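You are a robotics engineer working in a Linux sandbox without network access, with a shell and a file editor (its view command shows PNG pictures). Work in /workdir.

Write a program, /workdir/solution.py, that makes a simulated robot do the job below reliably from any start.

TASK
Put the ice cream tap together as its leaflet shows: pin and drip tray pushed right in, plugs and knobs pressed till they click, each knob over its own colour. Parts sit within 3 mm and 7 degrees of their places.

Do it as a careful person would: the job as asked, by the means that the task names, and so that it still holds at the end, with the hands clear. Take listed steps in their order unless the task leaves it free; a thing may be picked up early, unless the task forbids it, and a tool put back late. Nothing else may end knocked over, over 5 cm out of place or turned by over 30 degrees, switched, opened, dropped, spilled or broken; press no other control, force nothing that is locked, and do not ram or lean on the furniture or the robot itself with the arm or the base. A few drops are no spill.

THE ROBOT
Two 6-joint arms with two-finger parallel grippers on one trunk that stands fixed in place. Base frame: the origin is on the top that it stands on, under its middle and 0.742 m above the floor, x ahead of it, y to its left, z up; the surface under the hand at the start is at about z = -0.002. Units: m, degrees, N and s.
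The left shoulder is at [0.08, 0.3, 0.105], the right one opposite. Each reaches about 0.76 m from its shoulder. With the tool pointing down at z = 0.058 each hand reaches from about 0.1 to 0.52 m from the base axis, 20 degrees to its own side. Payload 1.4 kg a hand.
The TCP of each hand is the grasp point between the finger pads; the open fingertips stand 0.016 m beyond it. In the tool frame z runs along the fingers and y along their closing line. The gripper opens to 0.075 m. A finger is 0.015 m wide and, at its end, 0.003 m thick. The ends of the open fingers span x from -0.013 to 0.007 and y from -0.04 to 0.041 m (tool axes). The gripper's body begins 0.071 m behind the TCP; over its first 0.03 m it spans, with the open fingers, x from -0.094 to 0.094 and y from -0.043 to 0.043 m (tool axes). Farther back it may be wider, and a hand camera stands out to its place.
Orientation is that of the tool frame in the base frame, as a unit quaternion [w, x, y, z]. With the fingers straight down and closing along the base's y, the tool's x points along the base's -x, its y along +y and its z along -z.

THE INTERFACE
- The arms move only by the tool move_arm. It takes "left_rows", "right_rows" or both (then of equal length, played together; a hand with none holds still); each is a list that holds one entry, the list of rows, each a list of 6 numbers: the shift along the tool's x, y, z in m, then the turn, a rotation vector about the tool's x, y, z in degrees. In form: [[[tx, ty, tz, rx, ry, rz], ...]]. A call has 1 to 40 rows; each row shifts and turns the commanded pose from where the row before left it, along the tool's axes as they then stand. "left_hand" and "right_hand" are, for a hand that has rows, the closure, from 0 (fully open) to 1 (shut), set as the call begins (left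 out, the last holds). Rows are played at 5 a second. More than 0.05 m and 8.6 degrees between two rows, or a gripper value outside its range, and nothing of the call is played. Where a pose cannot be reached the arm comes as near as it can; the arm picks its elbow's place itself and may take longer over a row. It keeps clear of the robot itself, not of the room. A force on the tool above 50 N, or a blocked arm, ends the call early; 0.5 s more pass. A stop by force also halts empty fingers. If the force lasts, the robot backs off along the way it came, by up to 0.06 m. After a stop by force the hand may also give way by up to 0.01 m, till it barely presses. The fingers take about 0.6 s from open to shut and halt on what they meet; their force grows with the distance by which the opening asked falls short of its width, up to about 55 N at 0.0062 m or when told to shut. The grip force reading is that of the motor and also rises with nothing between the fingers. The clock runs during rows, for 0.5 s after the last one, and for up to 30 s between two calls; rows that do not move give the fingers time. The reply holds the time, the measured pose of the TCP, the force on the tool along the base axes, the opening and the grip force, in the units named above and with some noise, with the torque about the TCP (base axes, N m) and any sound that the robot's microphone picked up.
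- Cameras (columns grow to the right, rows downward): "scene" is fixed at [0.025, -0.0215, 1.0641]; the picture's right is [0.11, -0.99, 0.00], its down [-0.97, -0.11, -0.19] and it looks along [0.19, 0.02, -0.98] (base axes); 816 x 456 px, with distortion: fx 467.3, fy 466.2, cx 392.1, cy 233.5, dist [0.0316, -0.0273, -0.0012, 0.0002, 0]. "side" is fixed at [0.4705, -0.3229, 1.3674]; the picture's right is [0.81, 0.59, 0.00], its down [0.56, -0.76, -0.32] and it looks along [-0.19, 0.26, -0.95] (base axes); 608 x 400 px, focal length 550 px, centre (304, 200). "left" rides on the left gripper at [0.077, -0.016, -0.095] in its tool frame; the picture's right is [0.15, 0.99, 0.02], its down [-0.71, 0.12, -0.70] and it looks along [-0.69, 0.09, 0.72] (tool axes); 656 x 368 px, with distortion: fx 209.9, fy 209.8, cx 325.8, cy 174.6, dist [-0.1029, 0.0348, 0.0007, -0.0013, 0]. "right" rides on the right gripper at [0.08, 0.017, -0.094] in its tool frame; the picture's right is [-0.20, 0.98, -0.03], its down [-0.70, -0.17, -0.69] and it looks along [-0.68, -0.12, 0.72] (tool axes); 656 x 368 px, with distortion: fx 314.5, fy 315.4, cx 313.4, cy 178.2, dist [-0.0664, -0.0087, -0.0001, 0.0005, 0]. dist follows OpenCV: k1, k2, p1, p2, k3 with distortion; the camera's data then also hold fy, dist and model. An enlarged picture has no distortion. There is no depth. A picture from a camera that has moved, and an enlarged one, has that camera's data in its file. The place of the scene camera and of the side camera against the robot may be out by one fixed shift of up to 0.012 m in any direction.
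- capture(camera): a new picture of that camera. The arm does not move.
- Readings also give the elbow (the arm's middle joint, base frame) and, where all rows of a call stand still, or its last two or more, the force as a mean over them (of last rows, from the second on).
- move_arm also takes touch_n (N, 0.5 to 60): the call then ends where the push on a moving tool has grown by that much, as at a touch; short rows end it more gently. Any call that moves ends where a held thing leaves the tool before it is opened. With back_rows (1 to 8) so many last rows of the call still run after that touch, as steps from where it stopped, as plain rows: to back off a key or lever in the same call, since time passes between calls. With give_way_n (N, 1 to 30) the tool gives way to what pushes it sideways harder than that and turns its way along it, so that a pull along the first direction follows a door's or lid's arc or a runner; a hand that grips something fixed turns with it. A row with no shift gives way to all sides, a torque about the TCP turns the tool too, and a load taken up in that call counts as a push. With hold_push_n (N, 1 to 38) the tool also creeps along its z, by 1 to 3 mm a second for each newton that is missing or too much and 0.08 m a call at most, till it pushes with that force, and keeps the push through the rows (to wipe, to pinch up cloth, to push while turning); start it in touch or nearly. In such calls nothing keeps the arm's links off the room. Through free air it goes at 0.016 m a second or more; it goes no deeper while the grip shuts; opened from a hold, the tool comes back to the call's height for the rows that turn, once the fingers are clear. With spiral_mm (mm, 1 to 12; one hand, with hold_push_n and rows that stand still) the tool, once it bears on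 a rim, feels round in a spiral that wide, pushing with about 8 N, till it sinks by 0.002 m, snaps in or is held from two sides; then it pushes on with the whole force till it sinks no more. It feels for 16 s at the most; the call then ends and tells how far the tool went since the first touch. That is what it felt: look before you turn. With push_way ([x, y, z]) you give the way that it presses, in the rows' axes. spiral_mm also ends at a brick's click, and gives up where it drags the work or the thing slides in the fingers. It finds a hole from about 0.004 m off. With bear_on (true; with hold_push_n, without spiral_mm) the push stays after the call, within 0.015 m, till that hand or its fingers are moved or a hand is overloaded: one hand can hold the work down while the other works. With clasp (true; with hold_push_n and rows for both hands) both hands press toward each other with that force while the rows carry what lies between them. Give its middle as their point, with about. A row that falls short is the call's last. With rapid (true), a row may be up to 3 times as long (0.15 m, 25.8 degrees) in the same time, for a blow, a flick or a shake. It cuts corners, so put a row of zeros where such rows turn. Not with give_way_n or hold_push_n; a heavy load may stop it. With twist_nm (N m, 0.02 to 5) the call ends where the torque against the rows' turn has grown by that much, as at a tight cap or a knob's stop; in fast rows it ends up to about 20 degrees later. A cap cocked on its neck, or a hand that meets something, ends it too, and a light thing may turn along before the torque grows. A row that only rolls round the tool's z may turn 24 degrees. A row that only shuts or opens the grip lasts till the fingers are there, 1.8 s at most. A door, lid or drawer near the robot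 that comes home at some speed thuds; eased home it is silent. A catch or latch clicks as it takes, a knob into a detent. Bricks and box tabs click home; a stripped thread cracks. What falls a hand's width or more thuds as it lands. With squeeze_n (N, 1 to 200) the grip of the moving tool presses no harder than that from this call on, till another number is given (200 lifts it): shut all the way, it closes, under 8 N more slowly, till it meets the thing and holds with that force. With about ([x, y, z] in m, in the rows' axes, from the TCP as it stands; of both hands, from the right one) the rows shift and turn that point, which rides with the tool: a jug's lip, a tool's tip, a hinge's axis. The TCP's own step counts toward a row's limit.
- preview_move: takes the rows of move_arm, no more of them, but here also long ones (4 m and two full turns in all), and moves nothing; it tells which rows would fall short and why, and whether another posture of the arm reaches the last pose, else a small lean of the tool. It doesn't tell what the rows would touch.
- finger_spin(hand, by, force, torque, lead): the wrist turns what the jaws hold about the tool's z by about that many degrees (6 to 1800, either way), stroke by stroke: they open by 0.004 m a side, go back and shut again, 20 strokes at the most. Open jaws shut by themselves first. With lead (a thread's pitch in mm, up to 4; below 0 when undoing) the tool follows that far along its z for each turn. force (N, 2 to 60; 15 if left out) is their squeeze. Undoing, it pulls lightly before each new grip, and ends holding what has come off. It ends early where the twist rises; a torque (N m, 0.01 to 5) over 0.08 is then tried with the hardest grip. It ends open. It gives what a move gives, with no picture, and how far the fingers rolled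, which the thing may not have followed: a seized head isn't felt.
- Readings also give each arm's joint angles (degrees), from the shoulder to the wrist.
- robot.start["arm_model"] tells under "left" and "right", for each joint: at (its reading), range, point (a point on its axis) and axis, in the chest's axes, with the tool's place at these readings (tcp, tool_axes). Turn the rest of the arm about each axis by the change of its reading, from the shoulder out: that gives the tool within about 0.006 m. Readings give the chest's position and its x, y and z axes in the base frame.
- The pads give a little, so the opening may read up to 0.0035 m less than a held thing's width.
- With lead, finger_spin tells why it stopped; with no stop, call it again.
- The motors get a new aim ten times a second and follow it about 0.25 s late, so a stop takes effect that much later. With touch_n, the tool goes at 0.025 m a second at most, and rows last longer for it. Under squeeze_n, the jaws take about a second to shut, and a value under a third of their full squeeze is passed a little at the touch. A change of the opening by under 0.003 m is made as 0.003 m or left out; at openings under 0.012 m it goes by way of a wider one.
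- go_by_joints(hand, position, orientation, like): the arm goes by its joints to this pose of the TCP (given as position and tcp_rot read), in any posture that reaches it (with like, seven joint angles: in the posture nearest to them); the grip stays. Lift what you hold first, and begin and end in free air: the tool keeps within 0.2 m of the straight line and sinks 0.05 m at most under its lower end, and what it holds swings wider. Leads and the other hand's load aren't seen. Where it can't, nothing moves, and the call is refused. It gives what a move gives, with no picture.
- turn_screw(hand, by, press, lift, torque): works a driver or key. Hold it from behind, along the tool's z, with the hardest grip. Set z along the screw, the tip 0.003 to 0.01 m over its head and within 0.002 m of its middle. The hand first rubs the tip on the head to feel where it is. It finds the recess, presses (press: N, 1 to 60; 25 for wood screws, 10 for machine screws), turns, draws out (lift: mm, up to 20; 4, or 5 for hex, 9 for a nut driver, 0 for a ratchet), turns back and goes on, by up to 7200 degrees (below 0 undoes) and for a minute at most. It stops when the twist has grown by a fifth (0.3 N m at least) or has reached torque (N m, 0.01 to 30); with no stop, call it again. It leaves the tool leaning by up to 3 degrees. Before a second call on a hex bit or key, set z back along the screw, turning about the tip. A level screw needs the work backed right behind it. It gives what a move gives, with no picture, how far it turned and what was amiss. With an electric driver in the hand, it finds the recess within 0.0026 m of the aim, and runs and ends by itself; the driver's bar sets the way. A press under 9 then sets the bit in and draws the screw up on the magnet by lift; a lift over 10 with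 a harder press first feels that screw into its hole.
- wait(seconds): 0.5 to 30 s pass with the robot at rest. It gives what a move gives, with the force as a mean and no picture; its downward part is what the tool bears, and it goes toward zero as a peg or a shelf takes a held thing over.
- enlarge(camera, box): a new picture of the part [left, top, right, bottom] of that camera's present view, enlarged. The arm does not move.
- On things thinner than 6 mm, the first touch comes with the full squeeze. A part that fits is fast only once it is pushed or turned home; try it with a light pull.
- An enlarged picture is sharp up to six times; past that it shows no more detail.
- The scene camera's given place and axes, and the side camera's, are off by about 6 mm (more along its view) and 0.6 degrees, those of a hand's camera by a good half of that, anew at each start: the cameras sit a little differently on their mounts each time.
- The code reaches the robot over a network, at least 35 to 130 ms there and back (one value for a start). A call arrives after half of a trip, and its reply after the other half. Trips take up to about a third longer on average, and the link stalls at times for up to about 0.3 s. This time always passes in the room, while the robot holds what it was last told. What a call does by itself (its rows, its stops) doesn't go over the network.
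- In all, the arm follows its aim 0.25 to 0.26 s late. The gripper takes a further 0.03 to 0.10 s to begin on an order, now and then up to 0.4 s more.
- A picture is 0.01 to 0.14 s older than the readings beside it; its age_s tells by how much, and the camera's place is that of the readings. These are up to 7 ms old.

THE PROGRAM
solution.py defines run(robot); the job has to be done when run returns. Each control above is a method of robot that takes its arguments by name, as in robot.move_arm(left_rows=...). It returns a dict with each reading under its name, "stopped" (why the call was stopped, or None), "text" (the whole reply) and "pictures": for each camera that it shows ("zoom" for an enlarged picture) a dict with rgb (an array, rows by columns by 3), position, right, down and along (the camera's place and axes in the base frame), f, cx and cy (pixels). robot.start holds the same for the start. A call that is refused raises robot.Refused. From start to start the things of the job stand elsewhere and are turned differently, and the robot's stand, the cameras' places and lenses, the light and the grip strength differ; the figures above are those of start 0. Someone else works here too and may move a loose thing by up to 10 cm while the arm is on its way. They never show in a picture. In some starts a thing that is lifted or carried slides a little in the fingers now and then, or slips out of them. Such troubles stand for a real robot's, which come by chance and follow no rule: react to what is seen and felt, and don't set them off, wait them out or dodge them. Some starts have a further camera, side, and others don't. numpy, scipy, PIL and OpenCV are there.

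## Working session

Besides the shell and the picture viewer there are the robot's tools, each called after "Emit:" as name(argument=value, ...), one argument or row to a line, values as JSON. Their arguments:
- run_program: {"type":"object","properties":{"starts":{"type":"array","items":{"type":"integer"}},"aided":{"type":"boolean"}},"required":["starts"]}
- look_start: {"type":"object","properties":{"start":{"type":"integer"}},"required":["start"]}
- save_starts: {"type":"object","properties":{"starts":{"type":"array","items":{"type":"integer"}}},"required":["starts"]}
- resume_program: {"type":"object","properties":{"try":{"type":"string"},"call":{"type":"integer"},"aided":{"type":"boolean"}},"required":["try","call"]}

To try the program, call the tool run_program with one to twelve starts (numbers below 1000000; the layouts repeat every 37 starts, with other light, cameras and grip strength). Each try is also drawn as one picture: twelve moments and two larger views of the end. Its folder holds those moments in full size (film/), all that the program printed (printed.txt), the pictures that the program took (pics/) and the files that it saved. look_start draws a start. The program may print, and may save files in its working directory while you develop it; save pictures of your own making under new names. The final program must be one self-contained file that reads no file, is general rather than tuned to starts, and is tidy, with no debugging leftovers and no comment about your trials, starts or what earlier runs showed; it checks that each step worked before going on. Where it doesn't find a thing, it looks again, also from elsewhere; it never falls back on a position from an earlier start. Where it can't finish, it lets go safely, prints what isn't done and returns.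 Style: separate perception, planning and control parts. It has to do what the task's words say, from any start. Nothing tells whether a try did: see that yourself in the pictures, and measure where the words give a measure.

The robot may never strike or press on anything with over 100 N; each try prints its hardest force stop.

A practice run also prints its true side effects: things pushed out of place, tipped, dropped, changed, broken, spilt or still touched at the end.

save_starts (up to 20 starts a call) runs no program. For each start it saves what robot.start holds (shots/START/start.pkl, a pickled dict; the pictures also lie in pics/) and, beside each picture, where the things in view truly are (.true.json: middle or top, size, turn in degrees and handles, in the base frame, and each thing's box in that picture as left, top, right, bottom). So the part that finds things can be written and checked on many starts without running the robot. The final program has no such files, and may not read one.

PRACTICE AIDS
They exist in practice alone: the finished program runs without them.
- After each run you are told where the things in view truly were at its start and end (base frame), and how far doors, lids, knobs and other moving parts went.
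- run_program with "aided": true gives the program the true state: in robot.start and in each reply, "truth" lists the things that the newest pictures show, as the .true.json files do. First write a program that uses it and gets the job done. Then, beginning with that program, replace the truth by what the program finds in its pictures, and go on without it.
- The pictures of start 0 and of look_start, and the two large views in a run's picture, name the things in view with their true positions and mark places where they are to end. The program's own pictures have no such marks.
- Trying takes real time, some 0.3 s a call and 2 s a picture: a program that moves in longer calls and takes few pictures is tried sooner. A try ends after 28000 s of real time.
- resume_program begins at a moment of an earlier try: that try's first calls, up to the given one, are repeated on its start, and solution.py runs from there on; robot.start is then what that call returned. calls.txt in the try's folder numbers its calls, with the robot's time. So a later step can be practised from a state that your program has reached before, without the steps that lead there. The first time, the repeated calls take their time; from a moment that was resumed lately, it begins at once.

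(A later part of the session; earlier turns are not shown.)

View /workdir/tmp/m.png

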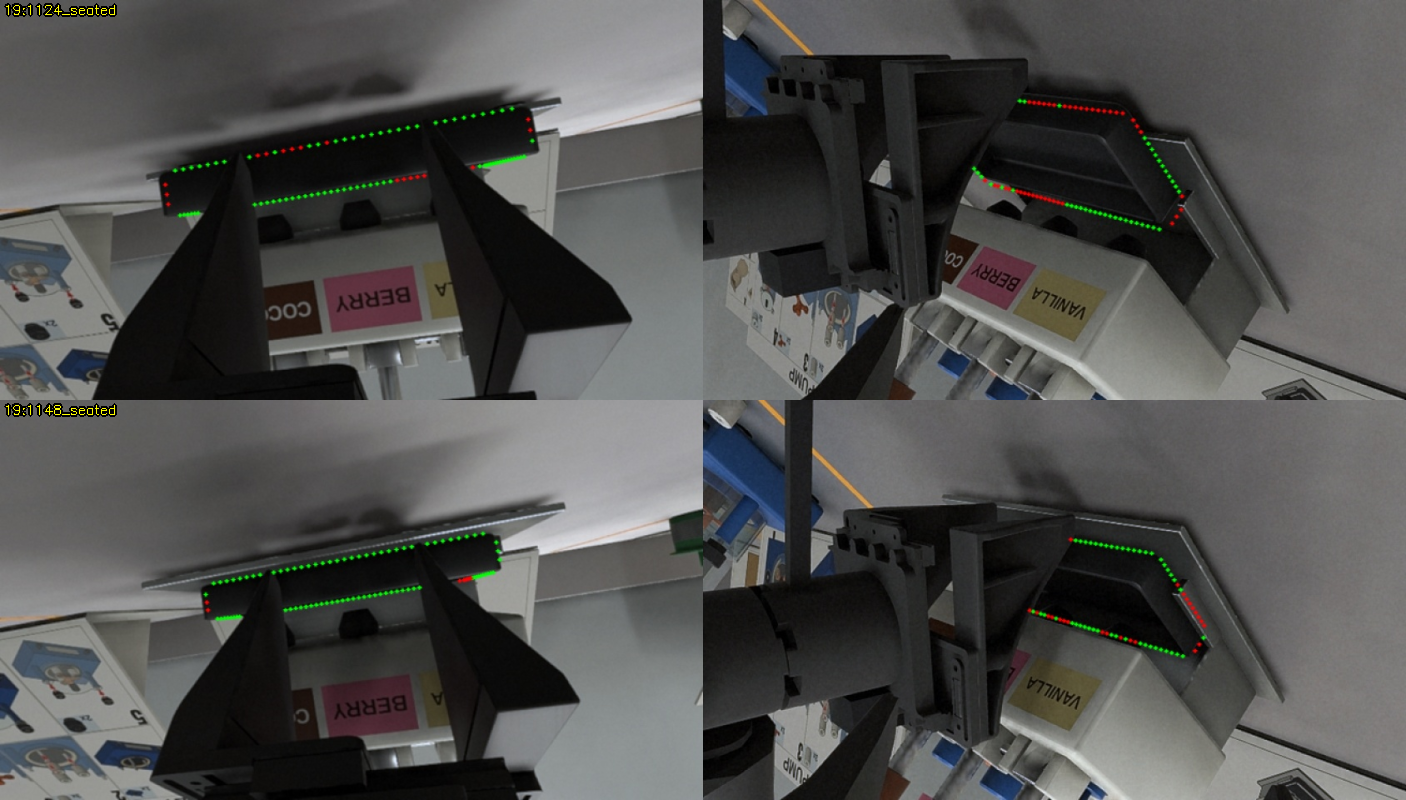

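```bash
cd /workdir && ls && wc -l src/*.py && cat src/i_control.py
```

```text
build.py
dev
pics
runs
shots
solution.py
src
start0
tmp
   213 src/a_geometry.py
   191 src/b_shapes.py
   130 src/c_models.py
   303 src/d_fit.py
   240 src/e_calibration.py
   266 src/f_table.py
   332 src/g_world.py
   434 src/h_planning.py
   172 src/i_control.py
   531 src/j_job.py
  2812 total
from h_planning import *

# ======================================================================================
# Control: one arm
# ======================================================================================


class Setback(Exception):
    """A step did not work out; the bench has to be looked over before going on."""


class Slipped(Setback):
    """The held part lies so differently in the fingers that the way to its seat has to be planned afresh."""


class Driver:
    """Moves one arm. The arm trails the pose that it is told (its aim), so small moves are made by
    shifting the aim by what the readings still lack."""

    STIFFNESS = np.array([80.0, 80, 80, 10, 10, 10])
    SWIRL = np.vstack([(0.3, 0), (0.65, 0), ring(np.arange(19) * math.pi / 9)[:, :2], (0.5, 0), (0, 0)])
    BAND = np.array([[-0.3, -0.7, -0.4, -0.6, -0.3, -0.3], [0.3, 0.4, 0.6, 0.2, 0.3, 0.3]]) * DEG

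    def __init__(self, robot, world, arm):
        self.robot, self.world, self.arm = robot, world, arm
        self.aim, self.aim_known, self.clicks, self.band = arm.read, True, 0, self.BAND.copy()

    @property
    def aimed(self):
        return self.arm.kinematics.solve(self.aim)[0]

    @property
    def lag(self):
        return self.aimed - self.arm.q

    def send(self, poses, width=None):
        """Plays these poses as rows, and one more that stands still."""
        hand, poses = self.arm.hand, list(poses) + [poses[-1]]
        for first in range(0, len(poses), 40):
            batch = poses[first:first + 40]
            rows = [(twist_between(a, b) / [1, 1, 1, DEG, DEG, DEG]).tolist() for a, b in zip([self.aim] + batch, batch)]
            options = {hand + '_rows': [rows]}
            if width is not None and first == 0:
                options[hand + '_hand'] = float(np.clip(1 - width / WIDE_OPEN, 0, 1))
            self.aim = batch[-1]
            self.call(self.robot.move_arm, **options)

    def call(self, control, **options):
        try:
            reply = control(**options)
            self.world.note(reply)
            self.clicks += any(sound in str(reply.get('heard')) for sound in ('click', 'snap'))
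            self.aim_known &= not any('out of reach' in key for key in reply)
            trouble = reply['stopped']
        except self.robot.Refused as refusal:
            trouble = str(refusal)
        if trouble:
            self.aim, self.aim_known = self.arm.read, False
            raise Setback('the %s arm was stopped: %s' % (self.arm.hand, trouble))

    def renew_aim(self):
        """After a stop, or rows that fell short, the aim is only roughly known. In free air, this sets it afresh."""
        if not self.aim_known:
            x, y, z, w = Rotation.from_matrix(self.aim[:3, :3]).as_quat().tolist()
            with contextlib.suppress(Setback):
                self.call(self.robot.go_by_joints, hand=self.arm.hand, position=self.aim[:3, 3].tolist(),
                          orientation=[w, x, y, z], like=self.arm.angles)
                self.aim_known, self.band = True, self.BAND.copy()
            log('renewed', self.aim_known, (self.lag / DEG).round(2))  # DEV

    def follow(self, postures, width=None):
        """Goes through these postures, slowly at both ends."""
        kinematics = self.arm.kinematics
        postures = np.clip(postures, kinematics.low + 0.3 * DEG, kinematics.high - 0.3 * DEG)
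        poses = kinematics.forward(joint_path(np.vstack([self.aimed, postures]), 0.5 * DEG))
        steps = np.array([twist_between(a, b) for a, b in zip(poses, poses[1:])])
        rows = np.cumsum(np.maximum(np.linalg.norm(steps[:, :3], axis=1) / 0.042,
                                    np.linalg.norm(steps[:, 3:], axis=1) / (7.3 * DEG)))
        marks = [0.25]
        while marks[-1] < rows[-1]:
            marks.append(marks[-1] + min(1.0, 0.25 + 0.3 * min(marks[-1], rows[-1] - marks[-1])))
        self.send(poses[np.searchsorted(rows, marks, 'right')], width)

    def grip(self, width):
        self.send([self.aim] * 4, width)

    def nudge(self, tool, free=True):
        """Shifts the aim by what the joints lack to this pose of the tool. A joint stays put within a band
        of lags, so the lag skips most of that band where the joint is to turn back. Moves in `free` air
        tell where the band's edges lie."""
        arm, start, lag = self.arm, self.arm.q, self.lag
        goal, room = arm.joints_for(tool)
        if room < -1.5 * DEG:
            raise Setback('the %s arm cannot reach there' % arm.hand)
        low, high = self.band.mean(0) + np.outer([-1, 1], np.maximum(np.ptp(self.band, axis=0) / 2 - 0.18 * DEG, 0))
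        self.follow([goal + np.select([goal > start + 0.06 * DEG, goal < start - 0.06 * DEG],
                                      [np.maximum(lag, high), np.minimum(lag, low)], lag)])
        for side, moved in enumerate((arm.q < start - 0.25 * DEG, arm.q > start + 0.25 * DEG)):
            change = 0.3 * np.clip(self.lag - self.band[side], -DEG, DEG) * (moved & free)
            self.band[side] += change
            self.band[1 - side] += 0.3 * change
        strain = norm((self.aim - arm.kinematics.forward(arm.q + np.clip(self.lag, *self.band)))[:3, 3])
        if free and strain > 6 * MM: log('strain %.1f' % (strain / MM), arm.force)  # DEV
        if free and strain > 15 * MM:
            self.relax()
            self.aim_known = False
            raise Setback('the %s hand meets something' % arm.hand)

    def settle(self, tool, tolerance, point=PINCH[:3, 3], way=np.zeros(3), tries=4):
        """Nudges till a point that rides with the tool is where this pose has it. A miss along `way`
        counts little. Tells the miss."""
        for left in range(tries, -1, -1):
            miss = apply(self.arm.tool, point) - apply(tool, point)
            miss = norm(miss - 0.75 * way * (miss @ way))
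            if miss < tolerance or not left:
                return miss
            self.nudge(tool)

    def glide(self, tool, step, free=True):
        """Goes straight to a pose, and corrects the way at each step."""
        start = self.arm.tool
        count = math.ceil(norm(tool[:3, 3] - start[:3, 3]) / step)
        for k in range(count):
            self.nudge(blend(start, tool, (k + 1) / count), free)

    def feed(self, tool, way, marks, most=10.0, sideways=None):
        """Goes on along a line through a pose, from mark to mark. Where the tool sticks, it feels about along
        the two directions `sideways`, if given. Where going on takes a push of more than `most`, or the tool
        stays far behind, it stops. Tells how far the tool got."""
        force, lag, reached, sway = self.arm.force, (self.aim - self.arm.read)[:3, 3], 0.0, 0.0
        for before, mark in zip([0.0] + list(marks), marks):
            if mark < min(reached, marks[-1]):
                continue
            was, goal = reached, min(mark, reached + max(1.5 * (mark - before), 3 * MM))
            self.nudge(shift(way * goal) @ tool, False)
            stuck = (self.arm.tool - tool)[:3, 3] @ way < min(goal - 2 * MM, was + 1.3 * MM)
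            sway = min(max(sway + 3 * MM, 5 * MM), 11 * MM) * stuck
            if stuck and sideways is not None:
                self.send([shift(sway * offset @ sideways) @ self.aim for offset in self.SWIRL])
            reached = (self.arm.tool - tool)[:3, 3] @ way
            push, behind = (force - self.arm.force) @ way, ((self.aim - self.arm.read)[:3, 3] - lag) @ way
            log('  feed %.1f reached %.1f push %.1f behind %.1f' % (mark / MM, reached / MM, push / 1, behind / MM), 'STIR' * bool(stuck and sideways is not None), (twist_between(shift(way * reached) @ tool, self.arm.tool) / [MM, MM, MM, DEG, DEG, DEG]).round(1))  # DEV
            if push > most or behind > 0.018:
                break
        return reached

    def bear(self, posture, force):
        """Aims beyond a posture by as much as makes the fingertips push with that force."""
        wrench = np.append(force, np.cross(0.016 * self.arm.read[:3, 2], force))
        self.follow([posture + self.arm.kinematics.jacobian(self.arm.q).T @ wrench / self.STIFFNESS])

    def relax(self):
        """Takes the aim back to where the arm is, so that the hand presses on nothing."""
        self.follow([self.arm.q + self.band.mean(0)])

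    def look(self, points=None, margin=0.0):
        """A picture of these points and a margin round them, or of the wide field ahead of the fingers."""
        lens = self.arm.lens
        size, centre = np.array(np.shape(lens['rgb'])[1::-1]), np.array([lens['cx'], lens['cy']])
        if points is None:
            half = min(size[0] / 2, 1.1 * lens['f']) * size / size[0]
            middle = centre - [0, 0.33 * lens['f']]
        else:
            local = apply(inverse(self.arm.tool @ self.arm.mount()), points)
            local = np.vstack([local + side * margin * (EX + EY) for side in (-1, 1)])
            flat = np.clip(local[:, :2] / np.maximum(local[:, 2:], 0.02), -1.2, 1.2)
            square = (flat ** 2).sum(1, keepdims=True)
            pixels = np.clip(centre + lens['f'] * flat * (1 + square * (lens['dist'][0] + square * lens['dist'][1])), 0, size)
            half, middle = np.maximum(np.ptp(pixels, axis=0) / 2, 56), (pixels.min(0) + pixels.max(0)) / 2
        middle = np.clip(middle, half, size - half)
        picture = self.robot.enlarge(camera=self.arm.hand, box=[int(v) for v in (*(middle - half), *(middle + half))])
        return HandView(self.arm, picture['pictures']['zoom'], self.world.other(self.arm))
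```

```bash
cd /workdir && cat src/j_job.py | head -420
```

```text
from i_control import *

# ======================================================================================
# Control: both arms at the job
# ======================================================================================

# Postures of the left arm that sweep the table, but for the first joint, and that joint's angles.
SWEEPS = (((-20, 14, 84, 20, 90), (12, -15, -42, -69)), ((8, -14, 84, -20, -90), (-50, -25, 0, 25, 50)))
SETBACKS, SETBACKS_IN_A_ROW = 20, 4


def box_around(points, margin):
    return np.concatenate([point + corners([-margin] * 3, [margin] * 3) for point in np.reshape(points, (-1, 3))])


def has_slipped(planned, in_hand):
    return (slip_between(planned, in_hand) > [6 * MM, 8 * DEG]).any()


class Job:
    def __init__(self, robot):
        self.world = World(robot.start)
        self.drivers = {arm: Driver(robot, self.world, arm) for arm in self.world.arms}
        self.steps, self.surveys, self.failures, self.attempt = [], 0, 0, None

    # Getting about

    def space_for(self, arm, postures=()):
        """The space around an arm, with the other arm in it. Arms that are already close may stay so."""
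        other = self.world.other(arm)
        space = Space(self.world).beside(other, [other.q, *postures], load_of(other, self.world.scale))
        space.closeness = max(0.01 - space.from_other_arm(arm, arm.q[None], load_of(arm, self.world.scale))[0], 0.0)
        return space

    def travel(self, arm, goal, width=None, ahead=(), make_way=True):
        """Takes an arm to a posture. The other arm makes way for that and for the postures ahead."""
        driver, load = self.drivers[arm], load_of(arm, self.world.scale)
        for swing in (None, 0, 40 * DEG)[:3 if make_way else 1]:
            if swing is None or self.park(self.world.other(arm), swing) or self.park(arm):
                space = self.space_for(arm)
                route = space.route(arm, arm.q, goal, arm.width if width is None else width, load)
                if route and space.from_other_arm(arm, np.vstack(route), load).min() > 0.005 \
                        and space.from_other_arm(arm, np.vstack([goal, *ahead]), load).min() > 0.012:
                    break
        else:
            return False
        up, across, down = route
        if len(up):
            driver.follow(up + driver.band.mean(0))
        driver.renew_aim()
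        driver.follow(across + driver.band.mean(0), width)
        lack = np.abs(across[-1] - arm.q).max()
        driver.aim_known &= lack < 2.2 * DEG
        if lack > 6 * DEG:
            driver.aim = arm.read
            raise Setback('the %s arm did not get where it was sent' % arm.hand)
        driver.renew_aim()
        if len(down):
            driver.follow(down + driver.lag)
        log('travel', arm.hand, [len(leg) for leg in route], (goal / DEG).round(), 'lack', ((goal - arm.q) / DEG).round(1))  # DEV
        return True

    def park(self, arm, swing=0.0):
        """Takes an arm to its place of rest, swung outward by so much."""
        goal = (PARK + swing * np.eye(6)[0]) * arm.mirror
        return norm(arm.q - goal) < 3 * DEG or self.travel(arm, goal, make_way=False)

    def park_both(self):
        for arm in self.world.arms + self.world.arms[:1]:
            self.park(arm)

    def reach(self, arm, tools, width=None):
        """Takes an arm to the first of some tool poses, with room for the others."""
        postures = arm.joints_for(np.array(tools))[0]
        self.attempt = arm, postures[0]
        if not self.travel(arm, postures[0], width, postures[1:]):
            raise Setback('no free way for the %s arm' % arm.hand)
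        return postures

    def face(self, arm, points, dislike, without=None, postures=None):
        """Takes an arm's camera to where it sees these points, clear of the other arm's postures.
        Gives the line of sight, or None."""
        world = self.world
        space = Space(world) if postures is None else self.space_for(arm, postures)
        space.closeness = 0.0
        blockers = world.blockers(without) + (world.overview.blockers[1:] if world.overview else [])
        for posture in plan_looks(space, arm, points, blockers, dislike):
            if self.travel(arm, posture, make_way=postures is None):
                return unit(points.mean(0) - (arm.tool @ arm.mount())[:3, 3])
        return None

    # Looking the bench over

    def survey(self):
        """Finds the tap, the loose parts and what else stands about. Each time it looks from new places."""
        world, views = self.world, []
        turn = (0, 9, -9, 5, -5)[self.surveys % 5]
        for arm in world.arms:
            for rest, firsts in SWEEPS:
                for first in firsts:
                    if self.travel(arm, np.array([first + turn, *rest]) * DEG * arm.mirror, WIDE_OPEN):
                        views.append(self.drivers[arm].look())
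            self.park(arm)
        if not self.surveys:
            world.learn_cameras(views)
        self.surveys += 1
        first_time = world.overview is None
        if (first_time or len(world.track_tap(views, 6 * MM, SURE)) < 3) and not world.find_tap(views):
            raise Setback('the tap is not in sight')
        close = [view for arm in world.arms for view in self.circle_tap(arm, 3 if first_time else 1)]
        if first_time:
            world.find_tap(close, moved=False)
        if len(set(world.track_tap(views * first_time + close, 6 * MM, SURE))) < 2 * first_time:
            raise Setback('the tap is not seen by both hands')
        log('cal', world.calibration.state[:5], *[(arm.errors / Arm.SPREAD).round(1) for arm in world.arms])  # DEV
        if not world.flavours and not world.read_labels(views + close):
            raise Setback('the labels cannot be read')
        dump('survey', (world, views + close))  # DEV
        self.steps = self.steps or leaflet_steps(world.flavours)
        self.check_seats([seat for seat in self.unlocked_seats() if seat.part])
        former = world.take_stock(views + close)
        log('stock', [(part.kind.name[:5], round(part.support, 2)) for part in world.parts])  # DEV
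        self.clear_doubts(former)
        self.check_seats([seat for seat in self.unlocked_seats() if not (first_time or seat.part) and world.missing(seat.kind)])
        show_map(world)  # DEV

    def circle_tap(self, arm, count):
        """Views of what is behind the tap, of its front, and of its top."""
        top = [(x, y, TOP + 2) for x in (-10, 50) for y in (-75, 75)]
        behind = [(x, y, 25) for x in (85, 115) for y in (-100, -35, 35, 100)] + [(20, y, 25) for y in (-125, 125)]
        front = [(FRONT - 3, y, TOP - 25) for y in ROWS]
        sights, views = [], []
        for points, dip in ((behind + top, 70), (front + top, 35), (top, 50))[:count]:
            sight = self.face(arm, self.world.on_tap(points), unlike(sights, dip * DEG))
            if sight is not None:
                sights.append(sight)
                views.append(self.drivers[arm].look())
        self.park(arm)
        return views

    def inspect(self, kind, place, expected=None):
        """Looks closely, from two sides, for a part at a place."""
        world, sights, views = self.world, [], []
        points = apply(expected.frame, kind.cover * world.scale * MM) if expected else box_around(place + 0.02 * EZ, 0.015)
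        for arm in sorted(world.arms, key=lambda arm: norm(arm.kinematics.base - place)):
            while len(views) < 2:
                sight = self.face(arm, points, unlike(sights, 48 * DEG), expected)
                if sight is None:
                    break
                sights.append(sight)
                views.append(self.drivers[arm].look(points, 0.022 if expected else min(kind.radius, 100) * MM))
        return world.recognise(kind, views, place, 0.02, expected) if views else None

    def clear_doubts(self, former):
        """Inspects the parts that the wide views leave unsure. For those still missing, it inspects where
        they were before, and where the wide views show something like them."""
        world = self.world
        for part in [part for kind in STOCK for part in world.loose(kind) if part.support < 0.5]:
            seen = self.inspect(part.kind, part.middle(world.scale), part)
            world.parts = [other for other in world.parts if other is not part] + [seen] * bool(seen)
            world.draw_map()
        for kind in [kind for kind in STOCK if world.missing(kind)]:
            taken = world.explained(8 * MM)
            before = [part.middle(world.scale) * [1, 1, 0] + EZ * world.table for part in former if part.kind is kind]
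            before = [place for place in before if not taken[cell_of(place)]]
            leads = [place for place in world.overview.leads(kind, taken)
                     if min(norm(place - arm.kinematics.base) for arm in world.arms) < 0.65]
            near = before[0] if before else world.calibration.tap[:3, 3]
            for place in before + sorted(leads[:8], key=lambda place: norm(place - near))[:4]:
                seen = self.inspect(kind, place) if world.missing(kind) else None
                if seen and not world.explained(0)[cell_of(seen.middle(world.scale))]:
                    world.parts.append(seen)
                    world.draw_map()

    # Taking parts up and putting them down

    def pick(self, transfer):
        """Takes a part off the table. Gives False where it lies otherwise than the plan had it."""
        world, part, arm = self.world, transfer.part, transfer.arm
        driver, kind, planned = self.drivers[arm], part.kind, part.frame @ transfer.grasp
        points, width = apply(part.frame, kind.cover * world.scale * MM), transfer.width + 2 * transfer.margin
        peek = plan_peek(Space(world), arm, backed_off(planned, HOVER), points, width)
        self.reach(arm, [peek, backed_off(planned, HOVER), planned], width)
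        seen = world.recognise(kind, [driver.look(points, 0.02)], part.middle(world.scale), 0.015, part)
        if seen is None:
            raise Setback('the %s is not where it was' % kind.name)
        part.frame = seen.frame
        tool = min(part.frame @ kind.turns @ transfer.grasp, key=lambda option: norm(option - planned))
        if norm((tool - planned)[:3, 3]) > 8 * MM or norm(twist_between(planned, tool)[3:]) > 14 * DEG \
                or arm.joints_for(tool)[1] < 0:
            return False
        driver.glide(backed_off(tool, HOVER), 0.06)
        driver.settle(backed_off(tool, HOVER), 3 * MM)
        way = unit((tool - backed_off(tool, HOVER))[:3, 3])
        if driver.feed(backed_off(tool, HOVER), way, HOVER * np.array([0.3, 0.6, 0.85, 1])) < HOVER - 5 * MM:
            raise Setback('the fingers meet something over the %s' % kind.name)
        miss = driver.settle(tool, 1.3 * MM, tries=3)
        driver.grip(0.0)
        log('picked', kind.name, 'miss %.1f width %.1f' % (miss / MM, arm.width / MM))  # DEV
        if not -5 * MM < arm.width - transfer.width < 3.5 * MM:
            driver.grip(max(width, arm.width + 8 * MM))
            raise Setback('the fingers missed the %s' % kind.name)
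        in_hand = inverse(arm.tool) @ part.frame
        grip = inverse(part.frame) @ tool @ PINCH
        part.in_hand, arm.held = shift(-EY * (in_hand @ grip)[1, 3]) @ in_hand, part
        driver.glide(backed_off(tool, HOVER), 0.025)
        self.check_grip(arm)
        if not self.watch_hand(arm):
            raise Setback('the %s is not seen in the fingers' % kind.name)
        return True

    def watch_hand(self, arm):
        return self.world.watch_held([self.drivers[arm].look(arm.held.skin(self.world.scale), 0.02)], 0.3)

    def has_lost(self, arm):
        return arm.width < min(arm.held.kind.width / 4, 3) * MM

    def check_grip(self, arm):
        if self.has_lost(arm):
            raise Setback('the %s has slipped out of the fingers' % arm.held.kind.name)

    def let_go(self, arm, margin):
        driver, part = self.drivers[arm], arm.held
        driver.relax()
        part.in_hand, arm.held = None, None
        driver.grip(arm.width + (2 * margin + 1.5) * MM)
        driver.glide(backed_off(arm.tool, 0.02), 0.008)

    def put_down(self, arm, frames):
        """Puts the held part on the table, in whichever of these poses is easiest."""
        world, driver, part = self.world, self.drivers[arm], arm.held
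        for _ in range(3):
            planned, tool = part.in_hand, plan_put_down(world, arm, np.array(frames))
            if tool is None:
                raise Setback('the %s cannot be put down as it is held' % part.kind.name)
            self.reach(arm, [backed_off(tool, HOVER), tool])
            self.check_grip(arm)
            self.watch_hand(arm)
            if not has_slipped(planned, part.in_hand):
                tool = tool @ planned @ inverse(part.in_hand)
                break
        above = shift(8 * MM * EZ) @ tool
        driver.glide(above, 0.012)
        driver.settle(above, 1.5 * MM)
        driver.feed(above, -EZ, np.array([3, 6, 8, 9]) * MM, 6)
        self.let_go(arm, 10)

    # Seating

    def post_witness(self, arm, postures, points, part):
        """Brings the other arm's camera to where it sees these points from another side. Gives the arms
        that can look."""
        other = self.world.other(arm)
        own_sight = unit(points.mean(0) - (arm.tool_at(postures[-1]) @ arm.mount())[:3, 3])
        return [arm] + [other] * (self.face(other, points, unlike([own_sight], 30 * DEG), part, postures) is not None)

    def views_of(self, lookers, points):
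        """Views of some points and of the nearest part of the tap's top; the calibration learns from them."""
        middle = apply(inverse(self.world.calibration.tap), points.mean(0)) / MM
        points = np.vstack([points, self.world.on_tap(np.clip(middle, (HINGE_X, -70, TOP), (PLUG_X, 70, TOP)))])
        views = [self.drivers[arm].look(points, 0.04) for arm in lookers]
        self.world.calibration.loosen_tap(0.15 * MM)
        stand = [Node(self.world.calibration.tap, shapes=STAND, scale=self.world.scale, traced=middle[2] < TOP / 2)]
        if not self.world.track_tap(views, 4 * MM, 0.38, stand) and len(views) != 1:
            raise Setback('the tap is not where it was')
        return views

    def insert(self, arm, seat):
        """Takes the held part into its seat as far as the fingers can, and lets go."""
        world, driver, part = self.world, self.drivers[arm], arm.held
        size, planned = world.scale * MM, plan_seating(world, arm, seat)
        if planned is None:
            raise Setback('the %s cannot be seated as it is held' % part.kind.name)
        part.in_hand = planned

        def tool_at(short):
            lift = seat.lift * MM + 6 * MM * (short >= seat.entry + 8 and not seat.way[2])
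            return shift(EZ * lift) @ world.seat_frame(seat, short) @ inverse(part.in_hand)

        def shown():
            return np.vstack([part.skin(world.scale), mouth])

        def observe(slack):
            self.check_grip(arm)
            seen = world.watch_held(self.views_of(lookers, shown()), slack)
            log('offset', np.array(world.offset(seat, part)) / [1, 1, DEG])  # DEV
            return seen

        def go_to(short, tolerance):
            if has_slipped(planned, part.in_hand):
                raise Slipped('the %s keeps slipping in the fingers' % part.kind.name)
            driver.glide(tool_at(short), 0.007)
            miss = driver.settle(tool_at(short), tolerance, apply(part.in_hand, seat.lead * size), world.way(seat))
            log('settled %.1f' % (miss / MM))  # DEV

        def line_up(short):
            if world.offset(seat, part)[0] > seat.entry + 8 and not seat.way[2]:
                go_to(max(world.offset(seat, part)[0], seat.entry + 12), 2 * MM)
                go_to(seat.entry + 8, 3 * MM)
            for _ in range(4):
                go_to(short, 0.8 * MM)
                if not observe(0.3):
                    raise Setback('the %s is not seen in the fingers' % part.kind.name)
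                if world.offset(seat, part)[1] < max(1.5, 1.7 * seat.lift):
                    return

        def back_out():
            depth = seat.entry + 8 - world.offset(seat, part)[0]
            driver.glide(shift(-world.way(seat) * max(depth, 1) * size) @ arm.tool, 0.006, False)

        def leave():
            part.seat, seat.part, seat.clicked = seat, part, driver.clicks > 0
            self.let_go(arm, 6)

        postures = self.reach(arm, [tool_at(short) for short in (seat.entry + STANDOFF, seat.release, seat.entry)])
        mouth = apply(world.seat_frame(seat, seat.entry + 2), seat.lead * size)
        near = part.kind.cover[np.linalg.norm(part.kind.cover - seat.lead, axis=1) < 45]
        points = np.vstack([apply(world.seat_frame(seat, seat.entry + 3), near * size), [mouth] * 5])
        lookers = self.post_witness(arm, postures, points, part)
        if not observe(1):
            raise Setback('the %s is not seen in the fingers' % part.kind.name)
        start = seat.entry + 4
        length = start - seat.release + 0.5
        marks = [mark for mark in (2, 4, 6, 8.5, 11.5, 15, *range(19, 200, 5)) if mark < length - 1] + [length] * 2
        try:
            for _ in range(4):
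                line_up(start)
                driver.clicks = 0
                driver.feed(tool_at(start), world.way(seat), np.array(marks) * size,
                            sideways=seat.sideways @ world.calibration.tap[:3, :3].T)
                driver.relax()
                observe(0.3)
                short, beside, turned = world.offset(seat, part)
                if short < seat.caught and beside < 6 and turned < 12 * DEG:
                    break
                back_out()
                observe(0.6)
            else:
                raise Setback('the %s does not go in' % part.kind.name)
        except Setback:
            with contextlib.suppress(Setback):
                back_out()
            if world.offset(seat, part)[0] < seat.entry - 2:
                leave()
            raise
        leave()
        self.judge(seat, self.views_of(lookers, shown()))

    def deliver(self, arm, seat):
        for _ in range(2):
            with contextlib.suppress(Slipped):
                self.insert(arm, seat)
            if not arm.held:
                return
        self.insert(arm, seat)

    def judge(self, seat, views):
        """Notes whether the part in a seat is home. Tells whether it was seen."""
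        seen = self.world.watch_seated(seat, views)
        if seen:
            short, beside, turned = self.world.offset(seat, seat.part)
            near = short < (2.5 if seat.clicked or seat.done else 1.5) and beside < 4 and turned < 7 * DEG
            seat.done = near and (seat.clicked or not seat.clicks)
        return seen

    def check_seats(self, seats):
        """Looks which of these seats hold a part, and whether it is home."""
        world, lookers, sights = self.world, [], []
        covers = [apply(world.seat_frame(seat), seat.kind.cover * world.scale * MM) for seat in seats]
        for arm in world.arms if seats else []:
            sight = self.face(arm, np.vstack(covers), unlike(sights, 40 * DEG), postures=[] if lookers else None)
            if sight is not None:
                lookers, sights = lookers + [arm], sights + [sight]
        for seat, cover in zip(seats, covers):
            views = self.views_of(lookers, cover)
            done = seat.done  # DEV
            world.parts = [part for part in world.parts if part is not seat.part]
            seat.part = seat.part or Part(seat.kind, world.seat_frame(seat, min(seat.entry, 60)))
            if self.judge(seat, views):
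                seat.part.seat = seat
                world.parts.append(seat.part)
            else:
                seat.part, seat.done = None, False
            log('checked', seat.kind.name, done, seat.done, bool(seat.part))  # DEV

    def push_home(self, seat):
        """Pushes a part with shut fingers till it is home, and has clicked where it should."""
        world, part = self.world, seat.part
        size, way = world.scale * MM, world.way(seat)

        def tail():
            return apply(part.frame, seat.tail * size)

        planned, short = tail(), max(world.offset(seat, part)[0], 0)
        arm, touch, width = plan_push(world, part, planned, way, short * size)
        if arm is None:
            raise Setback('there is no room to push the %s' % part.kind.name)
        driver = self.drivers[arm]
        postures = self.reach(arm, [shift(way * ahead) @ touch for ahead in (-0.015, short * size + 0.035, -0.015)], width)
        lookers = self.post_witness(arm, postures, box_around(planned + way * (short * size + 0.005), 0.008), part)
        for force in (30, 38, 42, 0) if seat.clicks else (12, 25, 40, 0) if way[2] else (6, 9, 9, 0):
            if not self.judge(seat, self.views_of(lookers, part.skin(world.scale))):
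                raise Setback('the %s is not seen in its seat' % part.kind.name)
            short = world.offset(seat, part)[0]
            if seat.done:
                return
            if not force:
                raise Setback('the %s does not go home' % part.kind.name)
            start = shift(tail() - planned - way * 0.005) @ touch
            driver.glide(start, 0.006)
            driver.settle(start, 1.0 * MM, way=way)
            free, driver.clicks = arm.force, 0
            driver.feed(start, way, np.arange(3, short + 12, 3) * MM, 4)
            for push in np.linspace(0, force, math.ceil(force / 6) + 1)[1:]:
                if driver.clicks:
                    break
                reached = (arm.tool - start)[:3, 3] @ way
                driver.bear(arm.joints_for(shift(way * reached) @ start)[0] + driver.band.mean(0), way * push)
                log('  press', push, arm.force - free, ((arm.tool - start)[:3, 3] / MM).round(1), (twist_between(start, arm.tool)[3:] / DEG).round(1))  # DEV
            seat.clicked |= driver.clicks > 0 or (force > 40 and short < 1.2)
```

```bash
cd /workdir && sed -n 420,531p src/j_job.py; cat src/c_models.py
```

```text
            seat.clicked |= driver.clicks > 0 or (force > 40 and short < 1.2)
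            driver.relax()
            driver.glide(shift(-way * 0.016) @ arm.tool, 0.009)

    def fill(self, seats):
        """Fills one of these seats, the one farthest from where its parts lie."""
        world = self.world
        lying = [part.frame[:3, 3] for seat in seats for part in world.loose(seat.kind)]
        seats = sorted(seats, key=lambda seat: -sum(norm(world.on_tap(seat.place) - place) for place in lying))
        seats = [seat for seat in seats if world.loose(seat.kind)]
        if not seats:
            raise Setback('a part is not in sight')
        seats = [seat for seat in seats if seat.kind is seats[0].kind]
        for attempt in range(7):
            transfers = plan_transfers(world, seats, 2.5 + 0.5 * attempt)
            if not transfers:
                break
            transfer = min(transfers, key=lambda option: seats.index(option.seat))
            log('transfer', transfer.part.kind.name, transfer.seat.place, transfer.arm.hand, round(transfer.cost, 1), 'lean', round(math.atan2(-transfer.grasp[2, 0], -transfer.grasp[2, 2]) / DEG), transfer.stopover and (len(transfer.stopover), transfer.stopover[0][:3, 3], transfer.width, transfer.margin))  # DEV
            if not self.pick(transfer):
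                continue
            if transfer.stopover is None:
                return self.deliver(transfer.arm, transfer.seat)
            self.put_down(transfer.arm, transfer.stopover)
        raise Setback('the %s cannot be brought to its seat' % seats[0].kind.name)

    # The whole job

    def begin(self):
        for arm, driver in self.drivers.items():
            raised = pose(tool_axes(0, 15 * DEG), arm.read[:3, 3] + [-0.085, 0, 0.07])
            driver.send([blend(arm.read, raised, share) for share in (0.2, 0.5, 0.8, 1)])
            driver.follow([PARK * arm.mirror])

    def clear_hands(self):
        """Puts down what the hands still hold, and parks them."""
        world = self.world
        for arm, driver in self.drivers.items():
            driver.relax()
            if arm.held and self.has_lost(arm):
                world.drop(arm)
            if arm.held:
                self.put_down(arm, [frame for frame, _ in stopovers(world, Space(world), arm.held.kind)])
        self.park_both()

    def unlocked_seats(self):
        """The seats of the step in hand, and those of the levers while no pin holds them."""
        for before, step in zip([[]] + self.steps, self.steps):
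            if not all(seat.done for seat in step):
                return [seat for seat in before * (step[0].kind is PIN) + step if not (seat.clicks and seat.done)]
        return []

    def assemble(self):
        for step in self.steps:
            while not all(seat.done for seat in step):
                checkpoint(self)  # DEV
                count, waiting = sum(seat.done for seat in step), [seat for seat in step if seat.part and not seat.done]
                if waiting:
                    self.push_home(waiting[0])
                else:
                    self.fill([seat for seat in step if not seat.part])
                if step[0].kind is LEVER and all(seat.done for seat in step):
                    self.check_seats(step)
                    if not all(seat.done for seat in step):
                        raise Setback('a lever has shifted')
                if sum(seat.done for seat in step) > count:
                    self.failures, self.world.mishaps = 0, []

    def note_setback(self, setback):
        log('SETBACK', setback)  # DEV
        print('Setback:', setback)
        self.world.mishaps += [self.attempt] * bool(self.attempt)
        self.failures, self.attempt = self.failures + 1, None

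    def finish(self):
        """Leaves the hands empty and clear, and tells what is not done."""
        for _ in range(4):
            try:
                self.clear_hands()
                break
            except Setback as setback:
                self.note_setback(setback)
        for arm, driver in self.drivers.items():
            with contextlib.suppress(Setback):
                if arm.held:
                    height = arm.held.skin(self.world.scale)[:, 2].min() - self.world.table
                    driver.feed(arm.tool, -EZ, np.arange(0, max(height, 0) + 5 * MM, 4 * MM), 6)
                    self.let_go(arm, 10)
                    self.park(arm)
        undone = [seat.kind.name for step in self.steps for seat in step if not seat.done] if self.steps else ['all steps']
        log('FINISH', undone)  # DEV
        print('Not done: ' + ', '.join(undone) if undone else 'The tap is put together.')

    def work(self):
        for count in range(SETBACKS):
            try:
                if count or self.surveys:
                    self.clear_hands()
                else:
                    self.begin()
                self.survey()
                self.assemble()
                break
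            except Setback as setback:
                self.note_setback(setback)
            if self.failures >= SETBACKS_IN_A_ROW:
                break
        self.finish()


def run(robot):
    Job(robot).work()
from b_shapes import *

# ======================================================================================
# The tap, its parts and the gripper, in millimetres at their usual size.
# The tap's frame: origin on the table under the middle bore, x to the back, y to the left.
# ======================================================================================

TOP, FRONT, PLATE = 114.6, -60.0, 8.0
ROWS = (55.0, 0.0, -55.0)
PLUG_X, HINGE_X, HINGE_Z = 40.0, -33.0, 9.8
LUG_INNER, LUG_OUTER, SHOULDER = 10.75, 19.65, 54.6
HOLES = np.array([(0, y, 13.25) for y in ROWS] + [(PLUG_X, y, 8.25) for y in ROWS[::2]])
BASE = corners((-92, -99.6, 0), (61.5, 99.6, PLATE))
STAND = [Box(BASE[0], BASE[-1], None, 1.2), Box((-7.3, -81, PLATE - 0.3), (56, 81, 53), None, 0.5)]
STAND += [Box((-55.8, y - 2.3, PLATE - 0.3), (-8, y + 2.3, 17.7), None, 0.8) for y in (-84.7, 84.7)]
FLAVOURS = ('vanilla', 'berry', 'cocoa')


def label(y, colour):
    return Patch((FRONT - 0.2, y, TOP - 24.5), (0, 0, 15), (0, 25, 0), colour)


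def tap_shapes(flavours=(None,) * 3):
    shapes = [Box((FRONT, -90, TOP - 62.9), (58, 90, TOP), None, 3.4, creases=False)]
    shapes += [Mouth((x, y, TOP), EZ, radius, 'black', 1.55, 1.7) for x, y, radius in HOLES]
    for y, flavour in zip(ROWS, flavours):
        shapes.append(label(y, flavour))
        for right, left in ((y - LUG_OUTER, y - LUG_INNER), (y + LUG_INNER, y + LUG_OUTER)):
            shapes.append(Box((-46, right, TOP - 0.25), (-20, left, TOP + 20.8), None, 0.8))
            shapes.append(Mouth((HINGE_X, right, TOP + HINGE_Z), -EY, 5, None))
    return shapes


def finger_shapes(side):
    """One finger; y counts from its pad. Each cut is z, the greatest and least x, the inner and outer y."""
    cuts = [(16, 7, -5.9, 0.02, 2.74), (12, 7.1, -9.55, 0.07, 3.38), (-12.15, 7.29, -29.2, 0.74, 7.74),
            (-42, 8.27, -61.6, 3.73, 19.5)]
    faces = [[(a, side * near, z), (a, side * far, z), (b, side * far, z), (b, side * near, z)]
             for z, a, b, near, far in cuts]
    return [Prism(faces[k], faces[k + 1], 'black', (k == 0, False)) for k in range(3)]


def octagon(radius, z):
    return ring((np.arange(8) + 0.5) * math.pi / 4) * radius + EZ * z


FINGERS = {side: finger_shapes(side) for side in (-1, 1)}
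PALM = [Box((-100, -72, -95), (10, 72, -42), None)]
WRIST = [Box((-85, -40, -260), (-5, 40, -95), None), Box((-5, -38, -140), (105, 38, -85), None)]


class Kind:
    """A kind of part. `middle` is the height of its bulk; `fold` is how often it looks the same in one
    turn about its z; `rests` are the turns (degrees about x, then y) in which it can lie on the table;
    `grips` are the points at which to pinch it, and `width` is its width there."""

    def __init__(self, name, shapes, middle, fold, rests, grips, width):
        self.name, self.shapes, self.fold = name, shapes, fold
        self.grips, self.width = np.array(grips, float), width
        self.colour = next((shape.colour for shape in shapes if shape.colour not in (None, 'shade')), None)
        self.skin = skin_of(shapes)
        outlines = np.concatenate([shape.edges(900 * level(k * math.pi / 3), 4)[0] for shape in shapes for k in range(3)])
        self.cover = outlines[np.unique(np.floor(outlines / 11), axis=0, return_index=True)[1]]
        self.middle = middle * EZ
        self.radius = float(np.linalg.norm(self.skin - self.middle, axis=1).max())
        self.rests = [rot_about(1, y * DEG) @ rot_about(0, x * DEG) for x, y in rests]
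        self.turns = spin(np.arange(fold) * 2 * math.pi / fold)

    def resting(self, rest, place, yaw, scale):
        """Its pose when it lies with its middle over a place on the table."""
        turn = rot_about(2, yaw) @ self.rests[rest]
        lift = -((self.skin - self.middle) @ self.rests[rest][2]).min()
        return pose(turn, place + (EZ * lift - turn @ self.middle) * scale * MM)

    def twin(self, scale):
        """The change of its pose that is hardest to see: a round part's ends swapped, any other turned half round."""
        return pose(rot_about(0, math.pi), EZ * self.skin[:, 2].max() * scale * MM) if self.fold == ROUND else spin(math.pi)

    def yaws(self, rest, step):
        """The turns on the table in which it looks different."""
        upright = abs(self.rests[rest][2, 2]) > 0.9
        return spaced(0, 2 * math.pi / (self.fold if upright else 1), step)


ROUND = 24
VALVE = Kind('valve', [Round([(0, 10.9), (1.8, 12.9), (56.4, 12.9), (56.4, 5.9), (69, 5.9), (69, 12.9), (84.9, 12.9),
                              (86.2, 11.6)], 'blue'), Stripe(10.4, 12.9), Stripe(40.4, 12.9)],
             43, ROUND, [(0, 0), (0, 90)], [(0, 0, 76)], 26)
PLUG = Kind('plug', [Round([(0, 7), (1, 7.9), (22.3, 7.9), (22.3, 10.8), (37.5, 10.8), (38.5, 9.8)], 'orange')],
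            21, ROUND, [(0, 83), (0, 0), (0, 180)], [(0, 0, 30.5)], 21.6)
KNOBS = {flavour: Kind(flavour + ' knob', [Round([(0, 12.1), (0.4, 12.5), (30, 12.5), (34, 8.5)], flavour, True),
                                           Mouth((0, 0, 0), -EZ, 5.7, None)],
                       17, ROUND, [(0, 90), (0, 0), (0, 180)], [(0, 0, 17)], 25)
         for flavour in FLAVOURS}
LEVER = Kind('lever', [Box((-12, -10, 0), (12, 10, 20), None, 1), Box((11, -5.7, 6.4), (26.5, 5.7, 13), None, 1),
                       Round([(20, 6), (SHOULDER, 6), (SHOULDER, 4.3), (62.5, 4.4), (64, 3.2)], None, True),
                       Mouth((0, 10, 10), EY, 3.35, 'shade'), Mouth((0, -10, 10), -EY, 3.35, 'shade', 1.6, 1.6)],
             12, 1, [(0, 0), (90, 0), (-90, 0), (0, -90)], [(0, 0, 42)], 12)
LEVER_BERTH = [Round([(25, 10), (68, 10)], None)]
PIN = Kind('pin', [Round([(0, 1.6), (6, 3), (149.5, 3)], None), Prism(octagon(9.9, 149.5), octagon(9.9, 174), 'black')],
           162, 8, [(0, 87.5)], [(0, 0, 162), (0, 0, 166)], 18.3)
TRAY = Kind('drip tray', [Box((-34, -80.3, 0), (34, 80.3, 20.5), 'black', 3.5, creases=False)],
            10, 2, [(0, 0)], [(-32.5, y, 14) for y in (0, -25, 25)], 3.2)
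STOCK = {TRAY: 1, VALVE: 3, PLUG: 2, **dict.fromkeys(KNOBS.values(), 1), PIN: 1, LEVER: 3}


class Seat:
    """A part's place in the tap, and the way into it. Counted back from home, the part first meets the
    tap at `entry`, stays in by itself from `caught` on, and is let go at `release`. `lead` is its end
    that goes in first; `tail` is where it is pushed. It is carried in `lift` above what it will lie on."""

    def __init__(self, kind, place, way, entry, caught, release, lead, tail, axes=None, clicks=False, lift=0.0):
        self.kind, self.place, self.way, self.axes, self.clicks = kind, np.array(place, float), way, axes, clicks
        self.entry, self.caught, self.release, self.lift = entry, caught, release, lift
        self.lead, self.tail = np.array(lead, float), np.array(tail, float)
        across = EX if way[1] else EY
        self.sideways = np.array([across, np.cross(way, across) * (kind.fold > 2)])
        self.part, self.done, self.clicked = None, False, False


def leaflet_steps(flavours):
    """The seats, step by step as the leaflet shows them."""
    return [[Seat(VALVE, (0, y, TOP - 52), -EZ, 52, 40, 0, (0, 0, 0), (0, 0, 86)) for y in ROWS],
            [Seat(PLUG, (PLUG_X, y, TOP - 22.3), -EZ, 22.3, 17, 7.5, (0, 0, 0), (0, 0, 38.5), clicks=True)
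             for y in ROWS[::2]],
            [Seat(LEVER, (HINGE_X, y, TOP), EX, 25, 2.5, 0, (20, 0, 10), (-12, 0, 12), lift=0.7) for y in ROWS],
            [Seat(PIN, (HINGE_X, 73.3, TOP + HINGE_Z), EY, 149.5, 12, 7, (0, 0, 0), (0, 0, 174), rot_about(0, math.pi / 2))],
            [Seat(KNOBS[flavour], (HINGE_X, y, TOP + 56.2), -EZ, 8, 4.5, 2, (0, 0, 0), (0, 0, 34), clicks=True)
             for y, flavour in zip(ROWS, flavours)],
            [Seat(TRAY, (-43, 0, PLATE), EX, 50, 46, 42, (34, 0, 10), (-34, 0, 11), lift=2.0)]]
```

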